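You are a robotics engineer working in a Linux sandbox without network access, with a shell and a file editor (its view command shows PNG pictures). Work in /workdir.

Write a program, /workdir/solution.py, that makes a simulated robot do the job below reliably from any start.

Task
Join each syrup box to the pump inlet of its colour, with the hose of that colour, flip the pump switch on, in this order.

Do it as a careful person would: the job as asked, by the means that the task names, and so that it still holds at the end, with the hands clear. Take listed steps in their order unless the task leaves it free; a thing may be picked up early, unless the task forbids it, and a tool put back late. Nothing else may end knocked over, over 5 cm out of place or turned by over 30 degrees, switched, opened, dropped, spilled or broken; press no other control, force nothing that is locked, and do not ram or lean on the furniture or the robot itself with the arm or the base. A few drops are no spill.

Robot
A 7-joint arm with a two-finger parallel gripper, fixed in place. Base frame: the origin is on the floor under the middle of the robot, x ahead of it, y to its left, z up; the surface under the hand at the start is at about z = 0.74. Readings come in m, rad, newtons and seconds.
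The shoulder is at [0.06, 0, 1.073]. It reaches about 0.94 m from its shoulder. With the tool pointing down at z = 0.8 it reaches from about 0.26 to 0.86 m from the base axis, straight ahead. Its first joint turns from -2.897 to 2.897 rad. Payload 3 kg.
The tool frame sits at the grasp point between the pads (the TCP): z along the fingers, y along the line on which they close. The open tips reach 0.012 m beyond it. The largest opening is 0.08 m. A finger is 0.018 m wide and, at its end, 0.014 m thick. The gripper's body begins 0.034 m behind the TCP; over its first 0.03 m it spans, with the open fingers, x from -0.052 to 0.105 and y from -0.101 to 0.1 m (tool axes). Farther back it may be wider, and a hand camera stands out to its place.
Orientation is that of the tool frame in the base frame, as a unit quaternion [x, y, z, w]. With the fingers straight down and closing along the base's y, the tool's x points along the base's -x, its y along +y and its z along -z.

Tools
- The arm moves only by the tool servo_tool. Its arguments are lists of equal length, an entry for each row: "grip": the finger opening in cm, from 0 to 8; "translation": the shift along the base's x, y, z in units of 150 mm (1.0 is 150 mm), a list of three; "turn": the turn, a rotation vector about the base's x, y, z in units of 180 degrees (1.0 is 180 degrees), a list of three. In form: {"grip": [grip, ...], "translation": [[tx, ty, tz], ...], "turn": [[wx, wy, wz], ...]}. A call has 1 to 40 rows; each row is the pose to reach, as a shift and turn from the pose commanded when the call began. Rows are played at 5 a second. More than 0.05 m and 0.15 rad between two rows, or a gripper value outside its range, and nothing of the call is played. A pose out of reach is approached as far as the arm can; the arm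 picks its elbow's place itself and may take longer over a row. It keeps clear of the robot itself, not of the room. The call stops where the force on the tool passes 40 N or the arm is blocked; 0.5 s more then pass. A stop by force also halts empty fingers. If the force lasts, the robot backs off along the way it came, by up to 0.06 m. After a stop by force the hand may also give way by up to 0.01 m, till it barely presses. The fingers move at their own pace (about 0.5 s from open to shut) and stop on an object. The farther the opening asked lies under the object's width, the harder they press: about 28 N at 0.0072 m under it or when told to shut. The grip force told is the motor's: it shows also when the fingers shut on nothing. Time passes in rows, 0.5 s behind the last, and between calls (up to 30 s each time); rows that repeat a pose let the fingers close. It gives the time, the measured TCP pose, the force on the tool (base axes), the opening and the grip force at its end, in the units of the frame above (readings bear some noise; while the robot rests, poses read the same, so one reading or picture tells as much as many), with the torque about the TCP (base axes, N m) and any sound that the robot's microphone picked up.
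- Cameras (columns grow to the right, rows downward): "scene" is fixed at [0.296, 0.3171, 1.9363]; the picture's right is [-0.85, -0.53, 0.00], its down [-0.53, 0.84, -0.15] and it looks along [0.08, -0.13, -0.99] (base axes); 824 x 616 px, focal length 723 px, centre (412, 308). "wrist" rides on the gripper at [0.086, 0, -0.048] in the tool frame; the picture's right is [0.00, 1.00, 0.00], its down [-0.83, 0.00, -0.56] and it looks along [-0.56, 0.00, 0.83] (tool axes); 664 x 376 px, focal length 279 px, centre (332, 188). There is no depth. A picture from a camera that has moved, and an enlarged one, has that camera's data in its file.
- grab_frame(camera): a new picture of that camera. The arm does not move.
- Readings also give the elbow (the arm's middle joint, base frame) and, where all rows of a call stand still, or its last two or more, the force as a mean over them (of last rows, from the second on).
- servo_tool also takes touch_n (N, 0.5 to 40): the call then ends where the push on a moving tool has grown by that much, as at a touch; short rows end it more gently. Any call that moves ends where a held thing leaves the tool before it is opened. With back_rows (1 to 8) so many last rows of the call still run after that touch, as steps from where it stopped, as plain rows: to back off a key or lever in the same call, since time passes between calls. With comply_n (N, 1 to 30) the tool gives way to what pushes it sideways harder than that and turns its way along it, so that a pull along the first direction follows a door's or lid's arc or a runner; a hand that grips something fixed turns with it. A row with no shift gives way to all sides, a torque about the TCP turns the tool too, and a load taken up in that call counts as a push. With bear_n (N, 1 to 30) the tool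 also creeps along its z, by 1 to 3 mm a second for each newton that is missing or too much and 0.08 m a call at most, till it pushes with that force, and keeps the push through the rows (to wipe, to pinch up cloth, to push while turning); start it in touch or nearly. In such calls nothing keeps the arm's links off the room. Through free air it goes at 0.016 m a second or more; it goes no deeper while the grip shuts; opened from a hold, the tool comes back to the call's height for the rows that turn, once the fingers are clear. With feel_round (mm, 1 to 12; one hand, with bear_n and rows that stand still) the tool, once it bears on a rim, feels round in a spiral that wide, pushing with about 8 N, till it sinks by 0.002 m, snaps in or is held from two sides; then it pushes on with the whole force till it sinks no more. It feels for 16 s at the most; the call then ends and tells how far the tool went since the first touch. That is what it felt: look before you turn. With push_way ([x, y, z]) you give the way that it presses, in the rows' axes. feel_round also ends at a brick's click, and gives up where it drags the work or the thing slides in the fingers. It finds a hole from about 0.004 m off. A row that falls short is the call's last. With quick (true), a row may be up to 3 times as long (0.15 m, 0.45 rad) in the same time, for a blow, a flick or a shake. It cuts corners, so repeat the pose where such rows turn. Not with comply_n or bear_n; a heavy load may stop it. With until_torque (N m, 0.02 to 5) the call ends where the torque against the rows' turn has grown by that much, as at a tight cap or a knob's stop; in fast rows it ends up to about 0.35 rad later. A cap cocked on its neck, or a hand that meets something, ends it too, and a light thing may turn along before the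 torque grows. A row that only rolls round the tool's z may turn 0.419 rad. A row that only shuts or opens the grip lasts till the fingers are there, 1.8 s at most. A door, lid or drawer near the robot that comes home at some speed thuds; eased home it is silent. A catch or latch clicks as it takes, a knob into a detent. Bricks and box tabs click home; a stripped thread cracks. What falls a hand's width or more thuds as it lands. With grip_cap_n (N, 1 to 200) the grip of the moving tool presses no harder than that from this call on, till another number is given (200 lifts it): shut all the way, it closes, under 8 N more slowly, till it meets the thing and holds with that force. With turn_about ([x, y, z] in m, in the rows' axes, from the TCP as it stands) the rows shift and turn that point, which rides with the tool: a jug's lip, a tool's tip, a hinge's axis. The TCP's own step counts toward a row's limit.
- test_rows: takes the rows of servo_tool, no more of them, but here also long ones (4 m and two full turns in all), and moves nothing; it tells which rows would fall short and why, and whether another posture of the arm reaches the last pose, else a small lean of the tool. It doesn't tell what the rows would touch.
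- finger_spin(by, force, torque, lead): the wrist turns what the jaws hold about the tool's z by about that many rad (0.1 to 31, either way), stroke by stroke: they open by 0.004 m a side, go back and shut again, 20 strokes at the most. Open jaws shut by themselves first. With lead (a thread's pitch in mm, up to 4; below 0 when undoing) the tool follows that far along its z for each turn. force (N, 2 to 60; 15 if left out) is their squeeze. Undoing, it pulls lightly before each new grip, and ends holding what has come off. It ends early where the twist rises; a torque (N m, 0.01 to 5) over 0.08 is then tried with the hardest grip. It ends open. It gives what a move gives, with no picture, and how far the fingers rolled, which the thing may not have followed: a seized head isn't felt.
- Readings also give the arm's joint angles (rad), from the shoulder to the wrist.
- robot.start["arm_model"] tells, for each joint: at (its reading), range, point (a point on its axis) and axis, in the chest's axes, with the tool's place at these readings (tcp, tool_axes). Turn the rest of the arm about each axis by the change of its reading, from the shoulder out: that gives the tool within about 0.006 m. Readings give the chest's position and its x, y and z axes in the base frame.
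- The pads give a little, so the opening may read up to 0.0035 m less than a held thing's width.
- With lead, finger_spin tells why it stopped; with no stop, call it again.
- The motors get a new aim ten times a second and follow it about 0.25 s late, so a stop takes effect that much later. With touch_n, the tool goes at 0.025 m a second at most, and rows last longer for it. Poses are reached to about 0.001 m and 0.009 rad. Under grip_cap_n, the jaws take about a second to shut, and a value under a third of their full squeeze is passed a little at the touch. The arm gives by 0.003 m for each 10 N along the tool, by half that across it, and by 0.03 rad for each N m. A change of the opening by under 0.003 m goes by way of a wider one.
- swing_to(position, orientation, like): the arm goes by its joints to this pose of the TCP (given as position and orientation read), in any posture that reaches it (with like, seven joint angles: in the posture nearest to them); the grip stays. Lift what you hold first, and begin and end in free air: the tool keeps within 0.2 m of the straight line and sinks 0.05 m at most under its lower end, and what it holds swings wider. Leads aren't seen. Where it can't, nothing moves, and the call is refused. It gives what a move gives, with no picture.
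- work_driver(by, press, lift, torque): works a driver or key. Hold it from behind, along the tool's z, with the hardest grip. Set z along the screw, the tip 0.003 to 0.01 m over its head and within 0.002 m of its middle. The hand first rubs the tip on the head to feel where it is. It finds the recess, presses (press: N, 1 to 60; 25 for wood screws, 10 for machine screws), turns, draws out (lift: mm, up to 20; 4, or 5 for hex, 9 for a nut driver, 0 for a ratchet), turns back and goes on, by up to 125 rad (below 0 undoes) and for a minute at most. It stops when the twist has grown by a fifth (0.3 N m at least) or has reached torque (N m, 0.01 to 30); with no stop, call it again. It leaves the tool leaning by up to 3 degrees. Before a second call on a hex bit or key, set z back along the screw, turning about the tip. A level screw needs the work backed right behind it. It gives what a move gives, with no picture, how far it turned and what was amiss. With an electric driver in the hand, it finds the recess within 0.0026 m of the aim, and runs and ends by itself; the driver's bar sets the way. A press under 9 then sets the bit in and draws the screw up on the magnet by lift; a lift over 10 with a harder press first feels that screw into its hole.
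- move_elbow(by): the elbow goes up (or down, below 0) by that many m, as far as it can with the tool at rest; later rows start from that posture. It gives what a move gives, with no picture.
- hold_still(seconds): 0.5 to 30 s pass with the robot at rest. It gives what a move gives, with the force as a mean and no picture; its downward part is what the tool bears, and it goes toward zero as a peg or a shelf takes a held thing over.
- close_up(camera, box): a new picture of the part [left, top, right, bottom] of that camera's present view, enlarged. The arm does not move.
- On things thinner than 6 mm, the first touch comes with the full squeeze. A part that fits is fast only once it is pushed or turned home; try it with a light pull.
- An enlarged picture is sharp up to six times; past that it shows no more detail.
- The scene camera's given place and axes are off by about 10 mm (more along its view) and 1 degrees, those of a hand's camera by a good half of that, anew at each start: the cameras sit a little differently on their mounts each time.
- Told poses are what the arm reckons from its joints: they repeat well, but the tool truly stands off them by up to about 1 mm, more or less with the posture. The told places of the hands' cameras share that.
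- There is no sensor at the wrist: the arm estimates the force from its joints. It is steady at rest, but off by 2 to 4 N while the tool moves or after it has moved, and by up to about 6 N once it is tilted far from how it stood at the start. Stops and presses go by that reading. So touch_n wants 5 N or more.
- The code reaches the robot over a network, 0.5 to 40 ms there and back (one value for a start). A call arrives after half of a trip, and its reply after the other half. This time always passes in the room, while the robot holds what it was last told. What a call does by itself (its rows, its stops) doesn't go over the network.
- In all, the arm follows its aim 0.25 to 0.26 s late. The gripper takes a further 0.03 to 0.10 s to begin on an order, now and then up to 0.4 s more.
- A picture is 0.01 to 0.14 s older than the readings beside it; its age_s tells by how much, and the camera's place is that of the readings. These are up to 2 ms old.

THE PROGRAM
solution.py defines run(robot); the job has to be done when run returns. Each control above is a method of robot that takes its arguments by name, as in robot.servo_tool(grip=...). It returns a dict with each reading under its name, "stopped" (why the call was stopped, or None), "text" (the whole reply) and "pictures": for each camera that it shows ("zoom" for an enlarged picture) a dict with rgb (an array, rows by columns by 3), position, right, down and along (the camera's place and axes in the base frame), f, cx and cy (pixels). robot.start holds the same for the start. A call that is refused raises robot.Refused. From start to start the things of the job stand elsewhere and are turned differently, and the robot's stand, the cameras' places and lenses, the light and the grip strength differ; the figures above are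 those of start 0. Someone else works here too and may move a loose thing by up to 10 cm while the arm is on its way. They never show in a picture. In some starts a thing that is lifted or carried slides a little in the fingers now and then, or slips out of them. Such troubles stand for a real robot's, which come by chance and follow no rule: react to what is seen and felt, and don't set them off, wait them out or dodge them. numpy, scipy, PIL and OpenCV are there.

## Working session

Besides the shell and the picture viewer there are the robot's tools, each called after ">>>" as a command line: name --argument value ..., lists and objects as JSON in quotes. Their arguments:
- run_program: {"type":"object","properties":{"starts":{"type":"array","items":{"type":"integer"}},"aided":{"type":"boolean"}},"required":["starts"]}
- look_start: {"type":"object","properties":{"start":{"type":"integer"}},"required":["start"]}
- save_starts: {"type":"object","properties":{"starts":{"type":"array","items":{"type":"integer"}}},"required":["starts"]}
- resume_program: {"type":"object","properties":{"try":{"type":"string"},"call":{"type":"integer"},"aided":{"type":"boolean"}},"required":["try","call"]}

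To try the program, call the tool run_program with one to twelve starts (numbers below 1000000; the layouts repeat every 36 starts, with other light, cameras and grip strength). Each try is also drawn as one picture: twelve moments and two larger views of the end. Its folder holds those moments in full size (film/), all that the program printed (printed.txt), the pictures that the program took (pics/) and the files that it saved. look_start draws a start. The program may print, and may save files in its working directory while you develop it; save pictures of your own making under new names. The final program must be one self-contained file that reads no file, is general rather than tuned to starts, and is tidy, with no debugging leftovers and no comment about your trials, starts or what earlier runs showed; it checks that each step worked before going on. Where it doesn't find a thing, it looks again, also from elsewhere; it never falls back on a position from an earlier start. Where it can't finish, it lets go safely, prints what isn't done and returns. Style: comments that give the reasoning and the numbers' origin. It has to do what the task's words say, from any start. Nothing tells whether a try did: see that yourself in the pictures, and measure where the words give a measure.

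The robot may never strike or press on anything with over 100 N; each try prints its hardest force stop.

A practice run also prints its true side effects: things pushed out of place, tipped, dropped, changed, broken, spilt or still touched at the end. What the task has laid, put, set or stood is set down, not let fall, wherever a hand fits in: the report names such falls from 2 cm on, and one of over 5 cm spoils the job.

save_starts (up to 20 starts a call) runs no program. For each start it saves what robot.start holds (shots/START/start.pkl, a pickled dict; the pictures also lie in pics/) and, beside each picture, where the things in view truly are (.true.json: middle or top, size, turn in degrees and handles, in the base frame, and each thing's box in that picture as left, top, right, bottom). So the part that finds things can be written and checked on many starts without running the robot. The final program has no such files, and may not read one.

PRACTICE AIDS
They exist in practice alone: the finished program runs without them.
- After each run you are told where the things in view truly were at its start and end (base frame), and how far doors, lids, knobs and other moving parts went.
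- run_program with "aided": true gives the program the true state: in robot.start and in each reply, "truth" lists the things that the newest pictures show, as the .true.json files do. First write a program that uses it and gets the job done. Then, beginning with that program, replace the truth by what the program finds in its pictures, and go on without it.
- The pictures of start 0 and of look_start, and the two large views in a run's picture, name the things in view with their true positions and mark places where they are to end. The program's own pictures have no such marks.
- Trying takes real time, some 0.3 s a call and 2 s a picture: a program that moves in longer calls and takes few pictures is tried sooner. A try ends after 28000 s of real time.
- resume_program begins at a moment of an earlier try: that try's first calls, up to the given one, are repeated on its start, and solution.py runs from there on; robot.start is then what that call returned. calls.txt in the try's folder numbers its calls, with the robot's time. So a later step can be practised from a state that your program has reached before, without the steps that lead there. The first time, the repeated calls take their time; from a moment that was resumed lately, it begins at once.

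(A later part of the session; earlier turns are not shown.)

View /workdir/tmp/m.png

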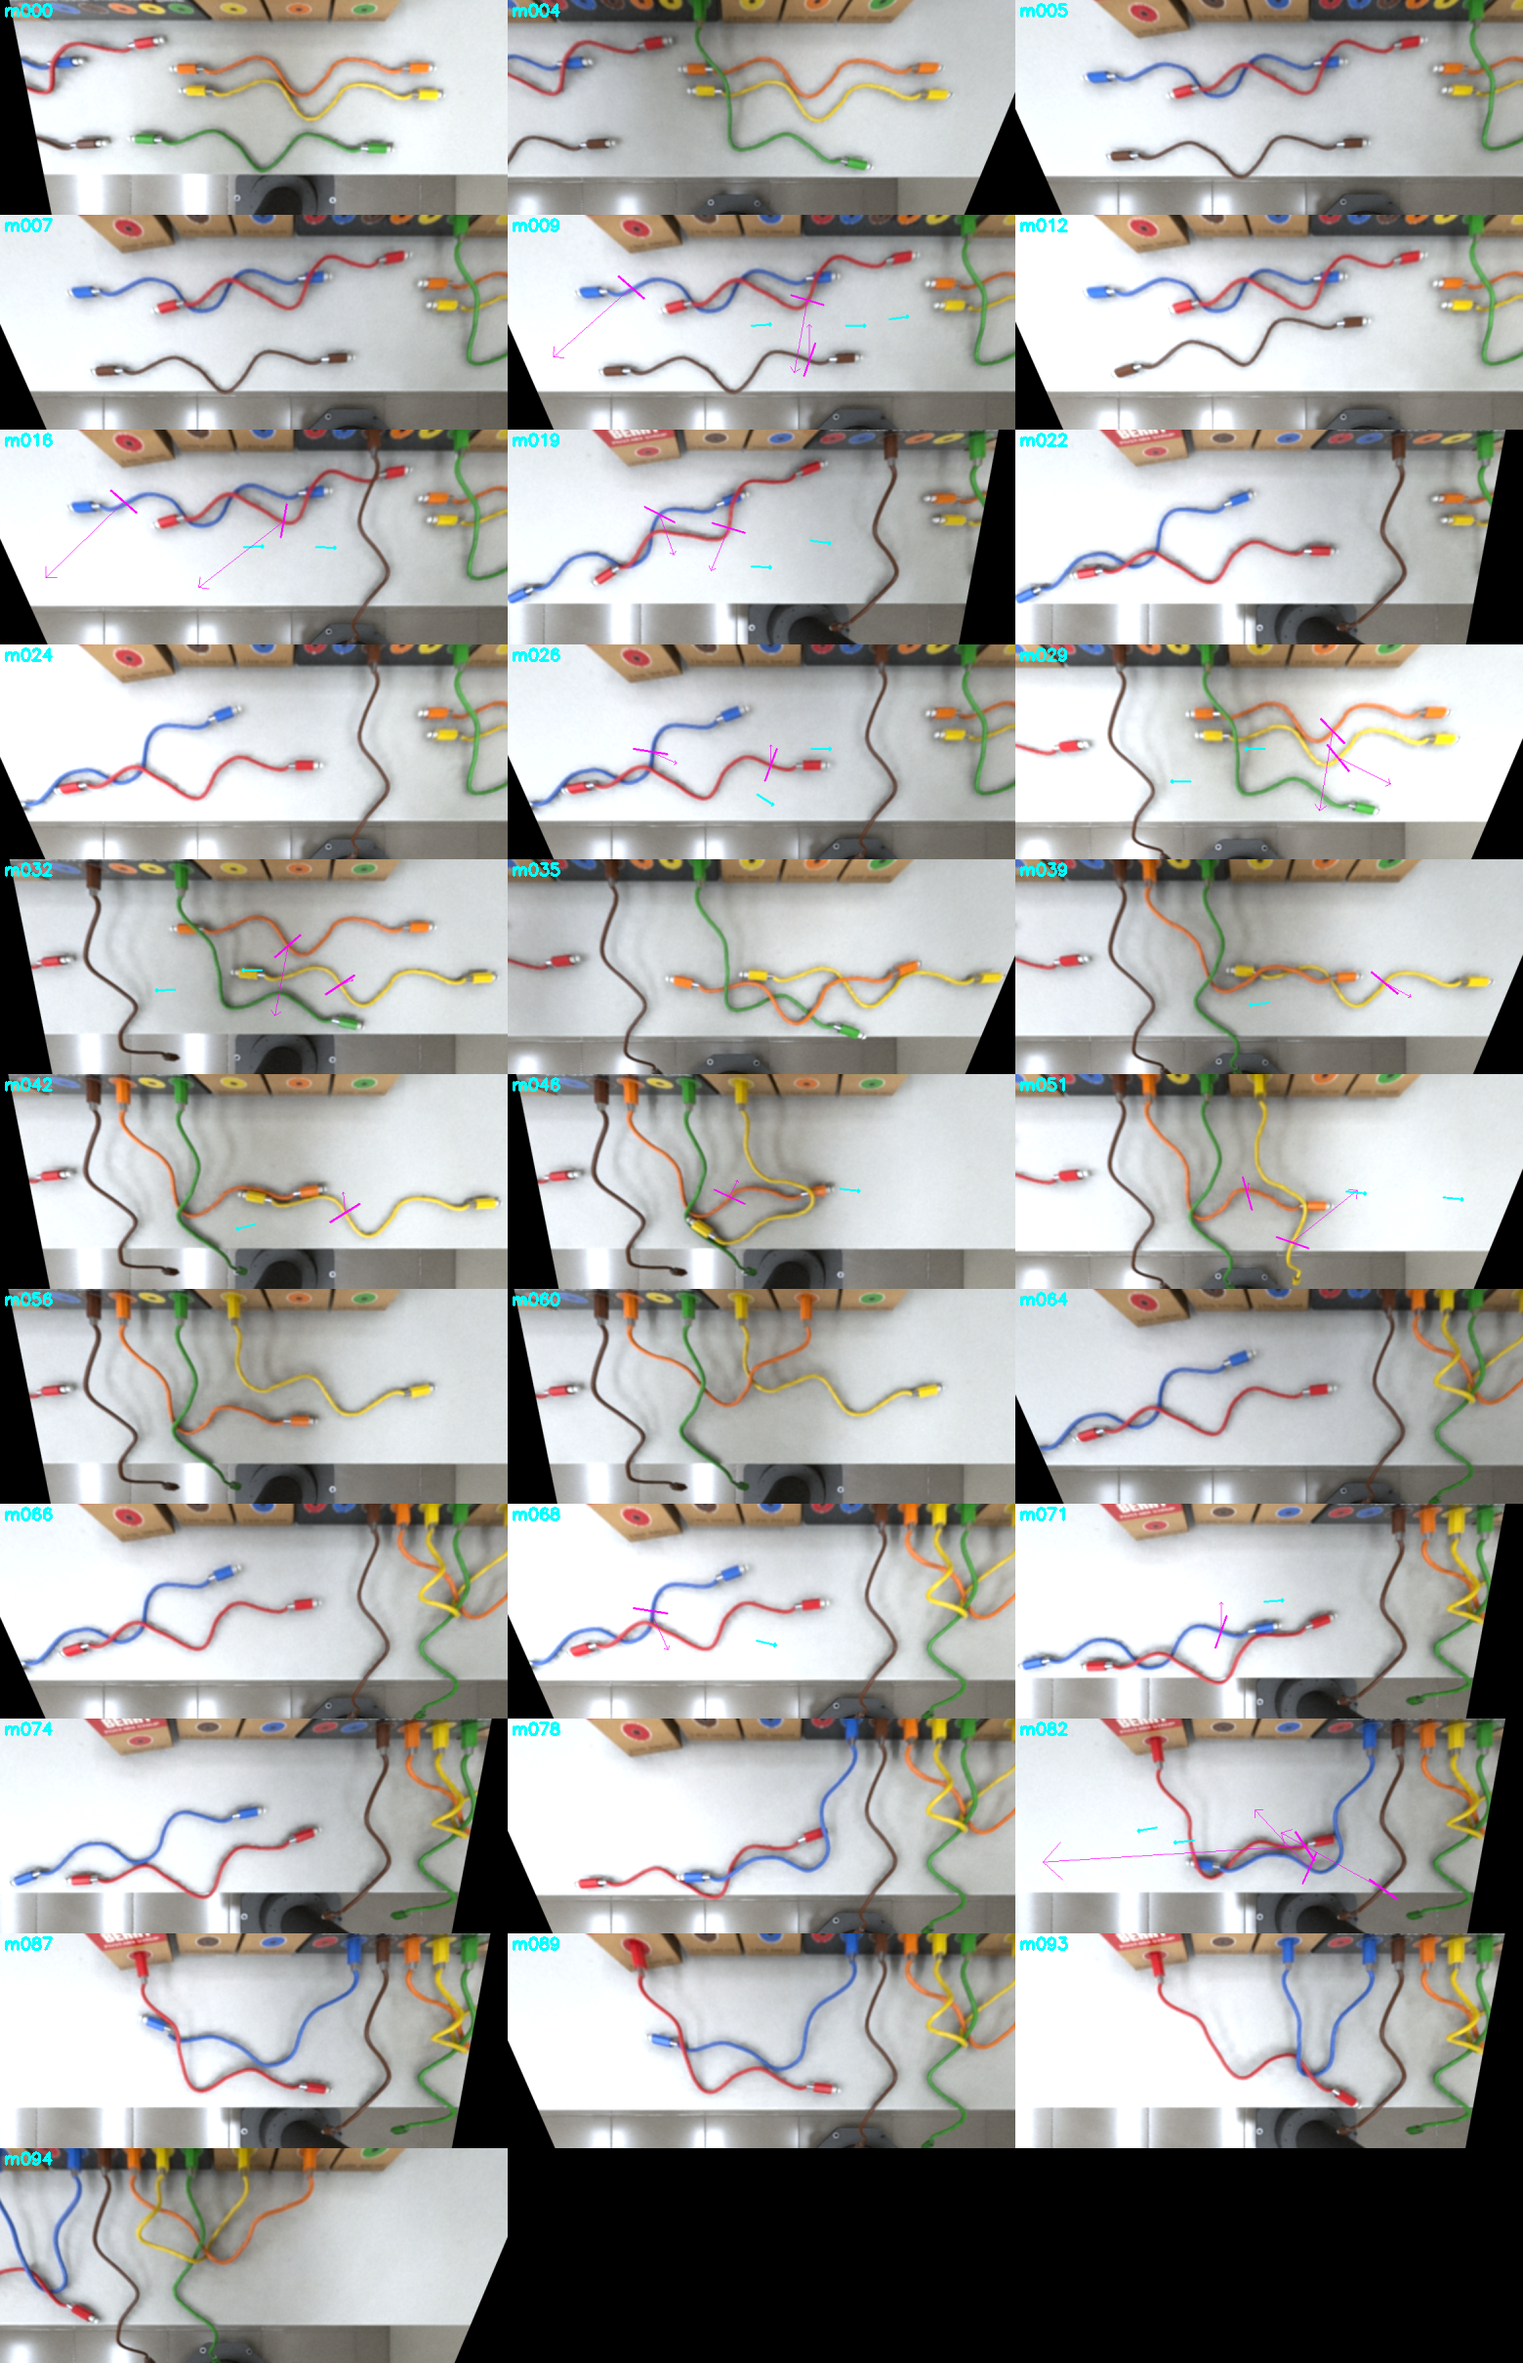

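```bash
cd /workdir && wc -l src/*.py && cat build.sh && cat src/a_base.py src/b_row.py src/c_arm.py
```

```text
  133 src/a_base.py
   33 src/b_row.py
  247 src/c_arm.py
   49 src/d_ring.py
   85 src/dbg.py
  141 src/e_map.py
  142 src/f_station.py
  237 src/g_plan.py
  308 src/h_job.py
 1375 total
#!/bin/sh
cat src/a_base.py src/b_row.py src/c_arm.py src/d_ring.py src/e_map.py src/f_station.py $(ls src/g_*.py src/h_*.py 2>/dev/null) src/dbg.py "$@" > solution.py
python3 -c "import ast;ast.parse(open('solution.py').read())"
import cv2
import numpy as np
from scipy.optimize import least_squares
from scipy.spatial import cKDTree
from scipy.spatial.transform import Rotation

TABLE = 0.74
BOX_TOP, BOX_DEPTH, BOX_HALF, LABEL_DEPTH = 0.89, 0.20, 0.043, 0.05
PUMP_TOP, PUMP_HALF = 0.84, 0.125
PORT_Z = 0.785
BOX_SLOTS = (-0.352, -0.262, -0.172, 0.172, 0.262, 0.352)
INLET_SLOTS = (-0.10, -0.06, -0.02, 0.02, 0.06, 0.10)
INLET_RING, BOX_RING = 0.01475, 0.01665
PUMP_DEPTH = 0.20
PLUG_RADIUS, HOSE_RADIUS = 0.008, 0.004
BODY_RADIUS, FERRULE_RADIUS = 0.0077, 0.005
PLUG_HALF, TIP_LENGTH, FERRULE_LENGTH = 0.015, 0.012, 0.010
UP = np.array([0.0, 0.0, 1.0])

HUES = {"red": (-20, 7), "brown": (7, 37), "orange": (7, 37), "yellow": (37, 70),
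        "green": (85, 160), "blue": (195, 250)}
ORANGE_CHROMA = 0.37
UNSEEN, BARE = 0, 1
LABELS = {colour: k for k, colour in enumerate(HUES, 2)}
CARDBOARD = ((24, 42), (0.25, 0.66), (0.60, 1.5))


def heading(angle):
    return np.array([np.cos(angle), np.sin(angle), 0.0])


def turn(axis, angle):
    return Rotation.from_rotvec(np.asarray(axis, float) * angle).as_matrix()


def spun(points, yaws):
    """The points turned about the upright axis, once for each of the yaws."""
    cos, sin = np.cos(yaws)[..., None], np.sin(yaws)[..., None]
    x, y, z = np.atleast_2d(points).T
    return np.stack([cos * x - sin * y, sin * x + cos * y, z + 0 * cos], -1)


def wrap(angle):
    return (angle + np.pi) % (2 * np.pi) - np.pi


def grid(*axes):
    return np.stack(np.meshgrid(*axes, indexing="ij"), -1).reshape(-1, len(axes))


def disc(diameter):
    return cv2.getStructuringElement(cv2.MORPH_ELLIPSE, (diameter, diameter))


def label_of(hue, chroma):
    labels = np.full(np.shape(hue), BARE)
    for colour, (low, high) in HUES.items():
        labels[(hue >= low) & (hue < high)] = LABELS[colour]
    return np.where((labels == LABELS["orange"]) & (chroma < ORANGE_CHROMA), LABELS["brown"], labels)


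class Frame:
    def __init__(self, origin, yaw):
        self.origin, self.yaw = np.array([origin[0], origin[1], 0.0]), yaw
        self.axes = turn(UP, yaw)

    def world(self, local):
        return np.asarray(local, float) @ self.axes.T + self.origin

    def local(self, world):
        return (np.asarray(world, float) - self.origin) @ self.axes


class Trouble(Exception):
    """A step did not work; the hand is empty or must be emptied before the next."""


class View:
    def __init__(self, picture, white=None, mount=None):
        self.rgb = picture["rgb"]
        self.told_origin = np.array(picture["position"], float)
        self.told_axes = np.array([picture[k] for k in ("right", "down", "along")], float).T
        self.f, self.centre = picture["f"], np.array([picture["cx"], picture["cy"]], float)
        self.size = np.array(self.rgb.shape[1::-1])
        self.remount(np.zeros(6) if mount is None else mount)
        self.balance(self.guess_white() if white is None else white)

    def remount(self, mount):
        self.origin = self.told_origin + self.told_axes @ mount[:3]
        self.axes = self.told_axes @ Rotation.from_rotvec(mount[3:]).as_matrix()

    def guess_white(self):
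        pixels = self.rgb[::4, ::4].reshape(-1, 3).astype(float)
        pale = pixels[pixels.min(1) >= np.percentile(pixels.min(1), 75)]
        return np.median(pale, 0)

    def balance(self, white):
        self.white = white
        self.image = cv2.GaussianBlur(self.rgb.astype(np.float32), (0, 0), 0.6) / np.float32(white)
        self.hsv = cv2.cvtColor(self.image, cv2.COLOR_RGB2HSV)
        self.hsv[..., 0] = (self.hsv[..., 0] + 60) % 360 - 60

    def labels(self, blur=5):
        hue, saturation, value = np.moveaxis(self.hsv, -1, 0)
        chroma = saturation * value
        strongest = cv2.dilate(saturation, disc(blur))
        painted = (saturation > 0.5 * strongest) & (strongest > 0.27) & (chroma > 0.07)
        return np.where(painted, label_of(hue, cv2.dilate(chroma, disc(blur))), BARE).astype(np.uint8)

    def project(self, points):
        local = (np.asarray(points, float) - self.origin) @ self.axes
        return self.centre + self.f * local[..., :2] / np.maximum(local[..., 2:], 1e-6)

    def rays(self, pixels):
        flat = (np.asarray(pixels, float) - self.centre) / self.f
        return flat @ self.axes[:, :2].T + self.axes[:, 2]

    def on_plane(self, pixels, point, normal):
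        rays = self.rays(pixels)
        return self.origin + rays * (((point - self.origin) @ normal) / (rays @ normal))[..., None]

    def pick(self, image, points):
        pixels = self.project(points)
        columns, rows = np.clip(pixels, 0, self.size - 1).astype(int).T
        return image[rows, columns] * ((pixels >= 0) & (pixels < self.size)).all(1)

    def sample(self, image, points, blend=cv2.INTER_LINEAR):
        # Pixel k covers k to k + 1, so its middle is at k + 0.5.
        pixels = np.clip(self.project(points) - 0.5, -1e4, 1e4).astype(np.float32)
        shape = pixels.shape[:-1]
        pixels = pixels.reshape(-1, shape[-1], 2)
        values = cv2.remap(image, pixels[..., 0], pixels[..., 1], blend)
        return values.reshape(shape + image.shape[2:])


def find_row(views):
    step, reach = 0.01, 1.3
    line = np.arange(-reach, reach, step)
    plane = grid(line, line, [0.0]).reshape(len(line), len(line), 3)
    maps = np.zeros((3, len(line), len(line)), np.float32)
    for view in views:
        card = cv2.inRange(view.hsv, *np.transpose(CARDBOARD)).astype(np.float32) / 255
        label = np.float32((view.labels() > BARE) & (view.hsv[..., 1] > 0.4)) * (1 - card)
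        dark = ((view.hsv[..., 2] < 0.6) & (view.hsv[..., 1] < 0.3)).astype(np.float32)
        for k, (mask, z) in enumerate(((card, BOX_TOP), (label, BOX_TOP), (dark, PUMP_TOP))):
            maps[k] = np.maximum(maps[k], view.sample(cv2.blur(mask, (5, 5)), plane + z * UP))
    patch = np.arange(-45, 46) * step
    patch = grid(patch, patch, [0.0]).reshape(91, 91, 3)
    best = (-np.inf, None)
    for yaw in np.radians(np.arange(-180, 180, 2)):
        u, v, _ = np.moveaxis(Frame((0, 0), yaw).local(patch), -1, 0)
        boxes = (abs(v) > PUMP_HALF) & (abs(v) < BOX_SLOTS[-1] + BOX_HALF)
        card = boxes & (u > LABEL_DEPTH) & (u < BOX_DEPTH)
        label = boxes & (u > 0) & (u < LABEL_DEPTH)
        pump = (abs(v) < PUMP_HALF) & (u > 0) & (u < 0.16)
        share = [m / m.sum() for m in (card, label, pump)]
        kernels = (share[0] - 0.5 * share[1] - share[2], share[1] - share[0], 0.5 * share[2])
        score = sum(cv2.filter2D(m, -1, k.astype(np.float32), borderType=cv2.BORDER_CONSTANT)
                    for m, k in zip(maps, kernels))
        # The ports face the robot and lie within its reach.
        ahead = plane @ heading(yaw)
        score[(ahead < 0.3) | (np.linalg.norm(plane, axis=-1) > 1.0)] = -np.inf
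        at = np.unravel_index(score.argmax(), score.shape)
        if score[at] > best[0]:
            best = (score[at], Frame(plane[at], yaw))
    return best
SHOULDER = np.array([0.06, 0.0, 1.073])
MAST = np.array([-0.167, 0.162])
POINTING_DOWN = np.diag([-1.0, 1.0, -1.0])
CRUISE = 0.94
HAND = np.concatenate([
    grid([-0.02, 0.02], np.linspace(-0.1, 0.1, 21), [-0.037]),
    grid([-0.03, 0.03], np.linspace(-0.1, 0.1, 11), [-0.07, -0.1]),
    grid([-0.052], [-0.02, 0, 0.02], [-0.045, -0.085]),
    grid([0.07, 0.105], [-0.015, 0.015], [-0.053, -0.085]),
    grid([-0.009, 0.009], [-0.028, 0.028], [0.012]),
    spun([0.05, 0, -0.11], np.arange(8) * np.pi / 4)[:, 0],
])


def attitude(pose):
    return Rotation.from_euler("ZXY", pose[..., [3, 5, 4]] * [1, 1, -1]).as_matrix() @ POINTING_DOWN


def pose_at(position, yaw, tilt, roll=0.0):
    return np.array([*position, yaw, tilt, roll], float)


def pose_of(position, axes):
    yaw, roll, pitch = Rotation.from_matrix(axes @ POINTING_DOWN).as_euler("ZXY")
    return pose_at(position, yaw, -pitch, roll)


def azimuth_of(poses):
    return np.arctan2(poses[..., 1], poses[..., 0] - SHOULDER[0])


def facing(poses):
    """The yaw against the arm's own direction, unwound to the span that the last joint covers."""
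    return wrap(poses[..., 3] - azimuth_of(poses) - np.pi / 4) + np.pi / 4


def unwound(pose):
    return pose_at(pose[:3], azimuth_of(pose) + facing(pose), *pose[4:])


def hand_at(positions, axes):
    return HAND @ np.swapaxes(axes, -1, -2) + positions[..., None, :]


def shifted(pose, shift):
    return pose + np.r_[shift, 0, 0, 0]


def between(start, goal, metres, radians):
    change = goal - start
    change[3] = wrap(change[3])
    count = max(np.linalg.norm(change[:3]) / metres, abs(change[3:]).sum() / radians, 1)
    return [start + change * f for f in np.linspace(0, 1, int(np.ceil(count)) + 1)[1:]]


class Joints:
    def __init__(self, start):
        model = start["arm_model"]
        chest, axes = np.array(start["chest position"]), np.array(start["chest axes"]).T
        self.zero = np.array(model["at"])
        self.low, self.high = np.array(model["range"]).T
        self.low[3] += 0.3
        self.axes = np.array(model["axis"]) @ axes.T
        self.axes /= np.linalg.norm(self.axes, axis=1, keepdims=True)
        self.points = np.array(model["point"]) @ axes.T + chest
        self.tcp = axes @ model["tcp"] + chest
        self.tool = axes @ np.array(model["tool_axes"]).T

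    def forward(self, angles):
        turns = Rotation.from_rotvec(self.axes * (angles - self.zero)[:, None]).as_matrix()
        rotation, shift = np.eye(3), np.zeros(3)
        axes, points = [], []
        for step, axis, point in zip(turns, self.axes, self.points):
            axes.append(rotation @ axis)
            points.append(rotation @ point + shift)
            shift = shift + rotation @ (point - step @ point)
            rotation = rotation @ step
        return rotation @ self.tcp + shift, rotation @ self.tool, np.array(axes), np.array(points)

    def margins(self, angles, axes, points):
        """How far the joints are from their ends and the elbow from the mast (0.1 m counts as 1 rad)."""
        away = np.r_[points[3, :2] - MAST, 0]
        distance = np.linalg.norm(away)
        rates = np.cross(axes, points[3] - points) @ away / distance * (np.arange(7) < 3)
        return (np.r_[angles - self.low, self.high - angles, 10 * (distance - 0.1)],
                np.vstack([np.eye(7), -np.eye(7), 10 * rates]))

    def solve(self, pose, like, liking, turn_weight=1e5):
        goal, angles = attitude(pose), like.copy()
        scale = np.array([1e6] * 3 + [turn_weight] * 3)
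        for _ in range(50):
            tcp, tool, axes, points = self.forward(angles)
            jacobian = np.c_[np.cross(axes, tcp - points), axes].T
            error = np.r_[pose[:3] - tcp, Rotation.from_matrix(goal @ tool.T).as_rotvec()]
            margins, rates = self.margins(angles, axes, points)
            lacking, rates = 0.28 - margins[margins < 0.28], rates[margins < 0.28]
            step = np.linalg.solve(jacobian.T * scale @ jacobian + 30 * rates.T @ rates + np.diag(liking + 0.5),
                                   jacobian.T * scale @ error + 30 * rates.T @ lacking - liking * (angles - like))
            angles = angles + step * min(1, 0.4 / abs(step).max())
            if abs(step).max() < 2e-3:
                break
        if np.linalg.norm(error[:3]) > 0.002 or turn_weight * error[3:] @ error[3:] > 40:
            return angles, -1.0
        return angles, margins.min()

    def posture(self, poses, present):
        """Joint angles for the first pose from which the others follow, and their margin to the ends."""
        azimuth, roll = azimuth_of(poses[0]), -facing(poses[0])
        best = (-np.inf, present, -1.0)
        for elbow, wrist in ((0, 0), (0.4, 1.2), (-0.4, -1.2), (-0.5, 2.3), (0.8, -2.0)):
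            like = np.array([azimuth - elbow, 0.5, elbow, 2.0, wrist, 0.6, roll - wrist])
            first, margin = self.solve(poses[0], like, np.array([0, 0, 1.0, 0, 0.3, 0, 0]))
            angles = first
            for pose in poses[1:]:
                angles, left = self.solve(pose, angles, np.ones(7))
                margin = min(margin, left)
            score = min(margin, 0.25) - 0.02 * np.linalg.norm(first - present) - 0.05 * first[2] ** 2
            if score > best[0]:
                best = (score, first, margin)
        return best[1:]


class Arm:
    def __init__(self, robot):
        self.robot, self.reply = robot, robot.start
        self.joints = Joints(robot.start)
        self.aim = self.pose
        self.gap = lambda points: points[..., 2] - BOX_TOP
        self.grip = min(robot.start["gripper_width"], 0.08)
        self.sounds = []

    @property
    def pose(self):
        return pose_of(self.reply["position"], Rotation.from_quat(self.reply["orientation"]).as_matrix())

    @property
    def angles(self):
        return np.array(self.reply["joint angles"])

    @property
    def force(self):
        return np.array(self.reply["wrist_force"])

    @property
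    def width(self):
        return self.reply["gripper_width"]

    def rows(self, poses):
        back = attitude(self.aim).T
        return dict(grip=[100 * self.grip] * len(poses),
                    translation=[((p[:3] - self.aim[:3]) / 0.15).tolist() for p in poses],
                    turn=[(Rotation.from_matrix(attitude(p) @ back).as_rotvec() / np.pi).tolist()
                          for p in poses])

    def note(self, reply, goal):
        self.reply = reply
        if reply.get("heard"):
            self.sounds.append(str(reply["heard"]))
        arrived = not reply["stopped"] and not any("out of reach" in key for key in reply)
        self.aim = goal if arrived else self.pose
        DBG.arm(self)
        return arrived

    def play(self, poses, **options):
        for k in range(0, len(poses), 20):
            part = poses[k:k + 20]
            if not self.note(self.robot.servo_tool(**self.rows(part), **options), part[-1]):
                return False
        return True

    def move(self, *goals, speed=0.12, grip=None, **options):
        if grip is not None:
            self.grip = grip
        poses = []
        for start, goal in zip((self.aim,) + goals, goals):
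            poses += between(start, goal, speed / 5, 0.14)
        return self.play(poses, **options)

        self.grip = opening
        self.play([self.aim])

    def reaches(self, *poses):
        return self.joints.posture(poses, self.angles)[1] > 0.06

    def passes(self, end, stray, last):
        """Whether the hand stays clear, and near the straight line, while the joints turn evenly to end."""
        way = [self.joints.forward(angles) for angles in np.linspace(self.angles, end, 13)]
        tcps, axes = (np.array([step[k] for step in way]) for k in (0, 1))
        points = hand_at(tcps, axes)
        gaps = np.minimum(self.gap(points), points[..., 2] - TABLE - 0.04).min(1)
        wanted = min(0.025, gaps[0] - 0.002, gaps[-1] - 0.002 if last else np.inf)
        return (gaps.min() >= wanted and tcps[:, 2].min() > min(tcps[0, 2], tcps[-1, 2]) - 0.04
                and np.linalg.norm(tcps - np.linspace(tcps[0], tcps[-1], 13), axis=1).max() < stray)

    def swing(self, goal, then=(), aside=UP, stray=0.15):
        start, origin, goal = self.angles, unwound(self.aim), unwound(goal)
        end, margin = self.joints.posture([goal, *then], start)
        if margin <= 0:
            raise Trouble("a pose is out of reach")
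        DBG.log('swing', np.round(end, 1), 'margin %.2f' % margin)
        done = 0.0
        while not (self.passes(end, stray, True) and self.swing_once(goal, end)):
            for stride, detour in grid([0.5, 0.3, 0.15, 0.07], [0, 0.03, 0.07]):
                share = done + max(stride * (1 - done), 0.05)
                pose = shifted(origin + (goal - origin) * share, detour * aside)
                like, _ = self.joints.solve(pose, start + (end - start) * share, np.ones(7), turn_weight=10)
                if (share < 1 and self.passes(like, stray, False)
                        and self.swing_once(pose_of(*self.joints.forward(like)[:2]), like)):
                    done = share
                    break
            else:
                DBG.log('swing by rows')
                if not self.move(goal):
                    raise Trouble("the arm found no way")
                return

    def swing_once(self, pose, like):
        try:
            reply = self.robot.swing_to(position=pose[:3].tolist(), like=like.tolist(),
                                        orientation=Rotation.from_matrix(attitude(pose)).as_quat().tolist())
        except self.robot.Refused as refusal:
            DBG.log('refused', refusal, np.round(like, 2))
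            return False
        if not self.note(reply, pose):
            raise Trouble("a swing was stopped")
        return True

    def go(self, pose, then=()):
        if self.aim[2] < CRUISE - 0.01:
            self.move(shifted(self.aim, (CRUISE - self.aim[2]) * UP), speed=0.2)
        if pose[2] >= CRUISE:
            return self.swing(pose, then)
        self.swing(shifted(pose, (CRUISE - pose[2]) * UP), [pose, *then])
        if not self.move(pose, speed=0.2):
            raise Trouble("the way down was blocked")

    def go_near(self, pose):
        for _ in range(15):
            if self.reaches(pose):
                break
            outward = (pose[:3] - SHOULDER) * [1, 1, 0]
            distance = np.linalg.norm(outward)
            pose = shifted(pose, 0.02 * outward / distance * np.sign(0.5 - distance))
        self.go(pose)
```

```bash
cd /workdir && cat src/d_ring.py src/e_map.py
```

```text
def circle(radius, count):
    angles = np.arange(count) * 2 * np.pi / count
    return radius * np.stack([0 * angles, np.cos(angles), np.sin(angles)], -1)


def find_rings(view, face, radius, depth, side, turns=(0.0,), count=1):
    """The clearest white rings near a face, each as (colour inside, its frame, pixels on the line)."""
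    scale = view.f / np.linalg.norm(face.world([0, np.mean(side), PORT_Z]) - view.origin)
    lines = cv2.morphologyEx(view.image.min(-1), cv2.MORPH_TOPHAT, disc(max(int(0.004 * scale) | 1, 5)))
    soft = cv2.GaussianBlur(np.minimum(lines / 0.2, 1), (0, 0), 0.001 * scale)
    centres = face.world(grid(np.arange(*depth, 0.002), np.arange(*side, 0.0015), [PORT_Z]))
    yaws, scores = face.yaw + np.array(turns), []
    for yaw in yaws:
        around = [view.sample(soft, centres[:, None] + circle(share * radius, points) @ turn(UP, yaw).T).mean(1)
                  for share, points in ((1.0, 24), (0.7, 12), (1.25, 12))]
        scores.append(around[0] - 0.5 * (around[1] + around[2]))
    yaws, scores = yaws[np.argmax(scores, 0)], np.max(scores, 0)
    pixels, rings = view.project(centres), []
    while len(rings) < count and scores.max() > 0.08:
        best = scores.argmax()
        ring = Frame(centres[best], yaws[best])
        hue, saturation, value = np.median(
            view.sample(view.hsv, ring.world(circle(0.7 * radius, 24) + PORT_Z * UP), cv2.INTER_NEAREST), 0)
        DBG.rings.append((round(float(scores.max()), 2), int(hue), round(float(saturation), 2), round(float(value), 2)))
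        label = label_of(hue, saturation * value)
        colour = next((colour for colour in HUES if LABELS[colour] == label), None)
        rings.append((colour, ring, ring_pixels(view, lines, ring, radius)))
        scores[np.linalg.norm(pixels - pixels[best], axis=1) < 1.4 * radius * scale] = 0
    return rings


def ring_pixels(view, lines, face, radius):
    centre = face.world(PORT_Z * UP)
    radii = radius + np.linspace(-0.0035, 0.0035, 57)
    spokes = circle(1.0, 60) @ face.axes.T
    profiles = view.sample(lines, centre + spokes[:, None] * radii[:, None])
    peak = profiles.max(1, keepdims=True)
    weight = np.maximum(profiles - 0.6 * peak, 0) + 1e-9
    at = weight @ radii / weight.sum(1)
    spread = np.sqrt(np.maximum(weight @ radii ** 2 / weight.sum(1) - at ** 2, 0))
    good = (peak[:, 0] > 0.06) & (spread < 0.0006)
    return view.project(centre + spokes * at[:, None])[good]


def ring_misfit(view, pixels, face, radius, z=PORT_Z):
    centre = face.world(z * UP)
    return np.linalg.norm(view.on_plane(pixels, centre, face.axes[:, 0]) - centre, axis=1) - radius
class Plug:
    def __init__(self, centre, yaw, pitch=0.0):
        self.centre, self.yaw, self.pitch = np.array(centre, float), yaw, pitch
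        self.axes = turn(UP, yaw) @ turn((0, -1, 0), pitch)

    def world(self, local):
        return np.asarray(local, float) @ self.axes.T + self.centre

    def borders(self, eye):
        """Where the body's colour ends as seen from one end: points, ways along and ways out, in its axes."""
        x, y, z = (eye - self.centre) @ self.axes
        front, grazing = np.arctan2(z, y), np.arccos(BODY_RADIUS / np.hypot(y, z))
        axis, borders = np.array([-np.sign(x), 0, 0]), []
        for angle in front + np.linspace(-1.1, 1.1, 11):
            spoke = np.array([0, np.cos(angle), np.sin(angle)])
            borders += [(PLUG_HALF * axis + BODY_RADIUS * spoke, np.cross(axis, spoke), axis),
                        (-PLUG_HALF * axis + FERRULE_RADIUS * spoke, np.cross(axis, spoke), -axis)]
        for angle, x in grid([front - grazing, front + grazing], np.linspace(-0.012, 0.012, 11)):
            spoke = np.array([0, np.cos(angle), np.sin(angle)])
            borders.append((x * axis + BODY_RADIUS * spoke, axis, spoke))
        return np.swapaxes(borders, 0, 1)


def fit_plug(views, colour, plug):
    scales = [view.f / np.linalg.norm(plug.centre - view.origin) / 1000 for view in views]
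    kin = [LABELS[other] for other in HUES if HUES[other] == HUES[colour]]
    masks = [np.float32(np.isin(view.labels(int(2 * scale) | 1), kin)) for view, scale in zip(views, scales)]
    for span in (7.0, 5.0, 3.0, 1.5, 1.0):
        found = []
        for view, mask, scale in zip(views, masks, scales):
            points, along, out = plug.borders(view.origin)
            pixels = view.project(plug.world(points))
            along, out = [view.project(plug.world(points + 1e-4 * way)) - pixels for way in (along, out)]
            normals = along[:, ::-1] * [1, -1] / np.linalg.norm(along, axis=1, keepdims=True)
            normals *= np.sign((normals * out).sum(1, keepdims=True))
            steps = np.linspace(-span, span, 57) * scale
            lines = pixels[:, None] + normals[:, None] * steps[:, None]
            inside = cv2.remap(mask, np.float32(lines - 0.5), None, cv2.INTER_LINEAR) > 0.5
            distance = np.where(inside[:, :-1] & ~inside[:, 1:], abs(steps[:-1]), np.inf)
            good = np.isfinite(distance.min(1))
            border = (lines[:, :-1] + lines[:, 1:])[good, distance[good].argmin(1)] / 2
            found.append((view, points[good], border, normals[good] / scale))

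        def misfit(values):
            trial = Plug(values[:3], *values[3:])
            return np.concatenate([[(values[2] - TABLE - PLUG_RADIUS) / 0.004, values[4] / 0.2]]
                                  + [((view.project(trial.world(points)) - border) * normals).sum(1)
                                     for view, points, border, normals in found])

        fit = least_squares(misfit, [*plug.centre, plug.yaw, plug.pitch], loss="cauchy", f_scale=span / 3,
                            x_scale=[1e-3] * 3 + [0.05] * 2, max_nfev=20)
        plug = Plug(fit.x[:3], *fit.x[3:])
    agreeing = (abs(fit.fun) < 0.5).sum() / len(views)
    DBG.log('fit', colour, np.round(fit.x[:3], 4), np.round(np.degrees(fit.x[3:]), 1), 'agree', agreeing)
    return plug if agreeing > 26 else None


def find_edge(views, row):
    depths, line = np.arange(-0.31, -0.17, 0.001), np.arange(-0.1, 0.1, 0.002)
    strengths = []
    for view in views:
        points = grid(depths, line + row.local(view.origin)[1], [TABLE]).reshape(len(depths), -1, 3)
        profile = np.median(view.sample(view.image, row.world(points)), 1)
        strengths.append(np.linalg.norm(profile[4:] - profile[:-4], axis=1))
    return depths[2 + np.min(strengths, 0).argmax()]


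class Sheet:
    """One picture laid flat on the table in 1 mm cells, with the height at which a second one agrees."""
    CORNER, SHAPE = np.array([-0.29, -0.66]), (400, 1320)
    HEIGHTS = np.arange(0.004, 0.053, 0.004)

    def __init__(self, views, labels, station):
        (view, other), row = views, station.row
        self.row = row
        u, v = (np.arange(count) / 1000 + corner for count, corner in zip(self.SHAPE, self.CORNER))
        flat = row.world(grid(u, v, [TABLE + PLUG_RADIUS])).reshape(*self.SHAPE, 3)
        self.labels = view.sample(labels[0], flat, cv2.INTER_NEAREST)
        self.labels[u < station.edge - 0.02] = UNSEEN
        cells = self.labels > BARE
        own, rays = self.labels[cells], flat[cells] - view.origin
        best, self.points = np.full(len(own), -np.inf), flat
        agreement, points = np.zeros(self.SHAPE, np.float32), flat[cells]
        weight = cv2.blur(np.float32(cells), (11, 11))[cells]
        for height in self.HEIGHTS:
            level = view.origin + rays * (TABLE + height - view.origin[2]) / rays[:, 2:]
            seen = other.pick(labels[1], level)
            agreement[cells] = np.where(seen == own, 1.0, 0.5 * (seen != BARE))
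            score = cv2.blur(agreement, (11, 11))[cells] / weight - 5 * abs(height - PLUG_RADIUS)
            points[score > best], best = level[score > best], np.maximum(score, best)
        self.points[cells] = points
        self.labels[cells] = np.where(best > 0.25, own, UNSEEN)

    def plugs(self, colour):
        cells = np.uint8(self.labels == LABELS[colour])
        thick = cv2.morphologyEx(cv2.morphologyEx(cells, cv2.MORPH_CLOSE, disc(3)), cv2.MORPH_OPEN, disc(13))
        count, parts = cv2.connectedComponents(thick)
        strand = self.points[(cells > 0) & (cv2.dilate(thick, disc(7)) == 0)][:, :2]
        for part in range(1, count):
            centre = self.points[(parts == part) & (cells > 0)].mean(0)
            spreads, axes = np.linalg.eigh(np.cov(self.row.axes[:2, :2] @ np.argwhere(parts == part).T / 1000))
            width, length = np.sqrt(12 * spreads)
            if not (0.021 < length < 0.044 and 0.011 < width < 0.022):
                continue
            # The hose leaves the rear end, past the bare ferrule.
            ahead, astern = [(np.linalg.norm(strand - centre[:2] - way * 0.033 * axes[:, 1], axis=1) < 0.011).sum()
                             for way in (1, -1)]
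            if max(ahead, astern) > 15 + 1.5 * min(ahead, astern):
                x, y = axes[:, 1] * np.sign(astern - ahead)
                yield Plug(centre, np.arctan2(y, x))


class TableMap:
    def __init__(self, views, station):
        self.views = views
        labels = [view.labels() for view in views]
        for view, image in zip(views, labels):
            for frame, near, far, half, top in station.solids():
                corners = frame.world(grid([near - 0.005, far], [-half - 0.004, half + 0.004], [TABLE, top + 0.004]))
                outline = cv2.convexHull(np.clip(view.project(corners), -9e3, 9e3).astype(np.int32))
                cv2.fillConvexPoly(image, outline, UNSEEN)
        self.sheets = [Sheet(views[::way], labels[::way], station) for way in (1, -1)]
        self.hoses, self.plugs = {}, {}
        for colour in HUES:
            points = []
            for sheet in self.sheets:
                cells = cv2.morphologyEx(np.uint8(sheet.labels == LABELS[colour]), cv2.MORPH_OPEN, disc(3))
                points.append(sheet.points[::2, ::2][cells[::2, ::2] > 0])
            self.hoses[colour], self.plugs[colour] = np.concatenate(points), []
            for plug in (plug for sheet in self.sheets for plug in sheet.plugs(colour)):
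                known = [other.centre for other in self.plugs[colour]]
                known += [station.ports[port].world([-0.025, 0, PORT_Z]) for port in station.seated]
                if all(np.linalg.norm(plug.centre - centre) > 0.02 for centre in known):
                    self.plugs[colour].append(plug)
        self.others = {colour: cKDTree(np.concatenate([self.hoses[other] for other in HUES if other != colour])[:, :2])
                       for colour in HUES}

    def room(self, colour, poses, shape):
        """How far a flat shape that rides with each pose stays from the hoses of other colours."""
        points = (spun(shape, poses[..., 3]) + poses[..., None, :3])[..., :2]
        return np.minimum(self.others[colour].query(points, distance_upper_bound=0.04)[0].min(-1), 0.04)
```

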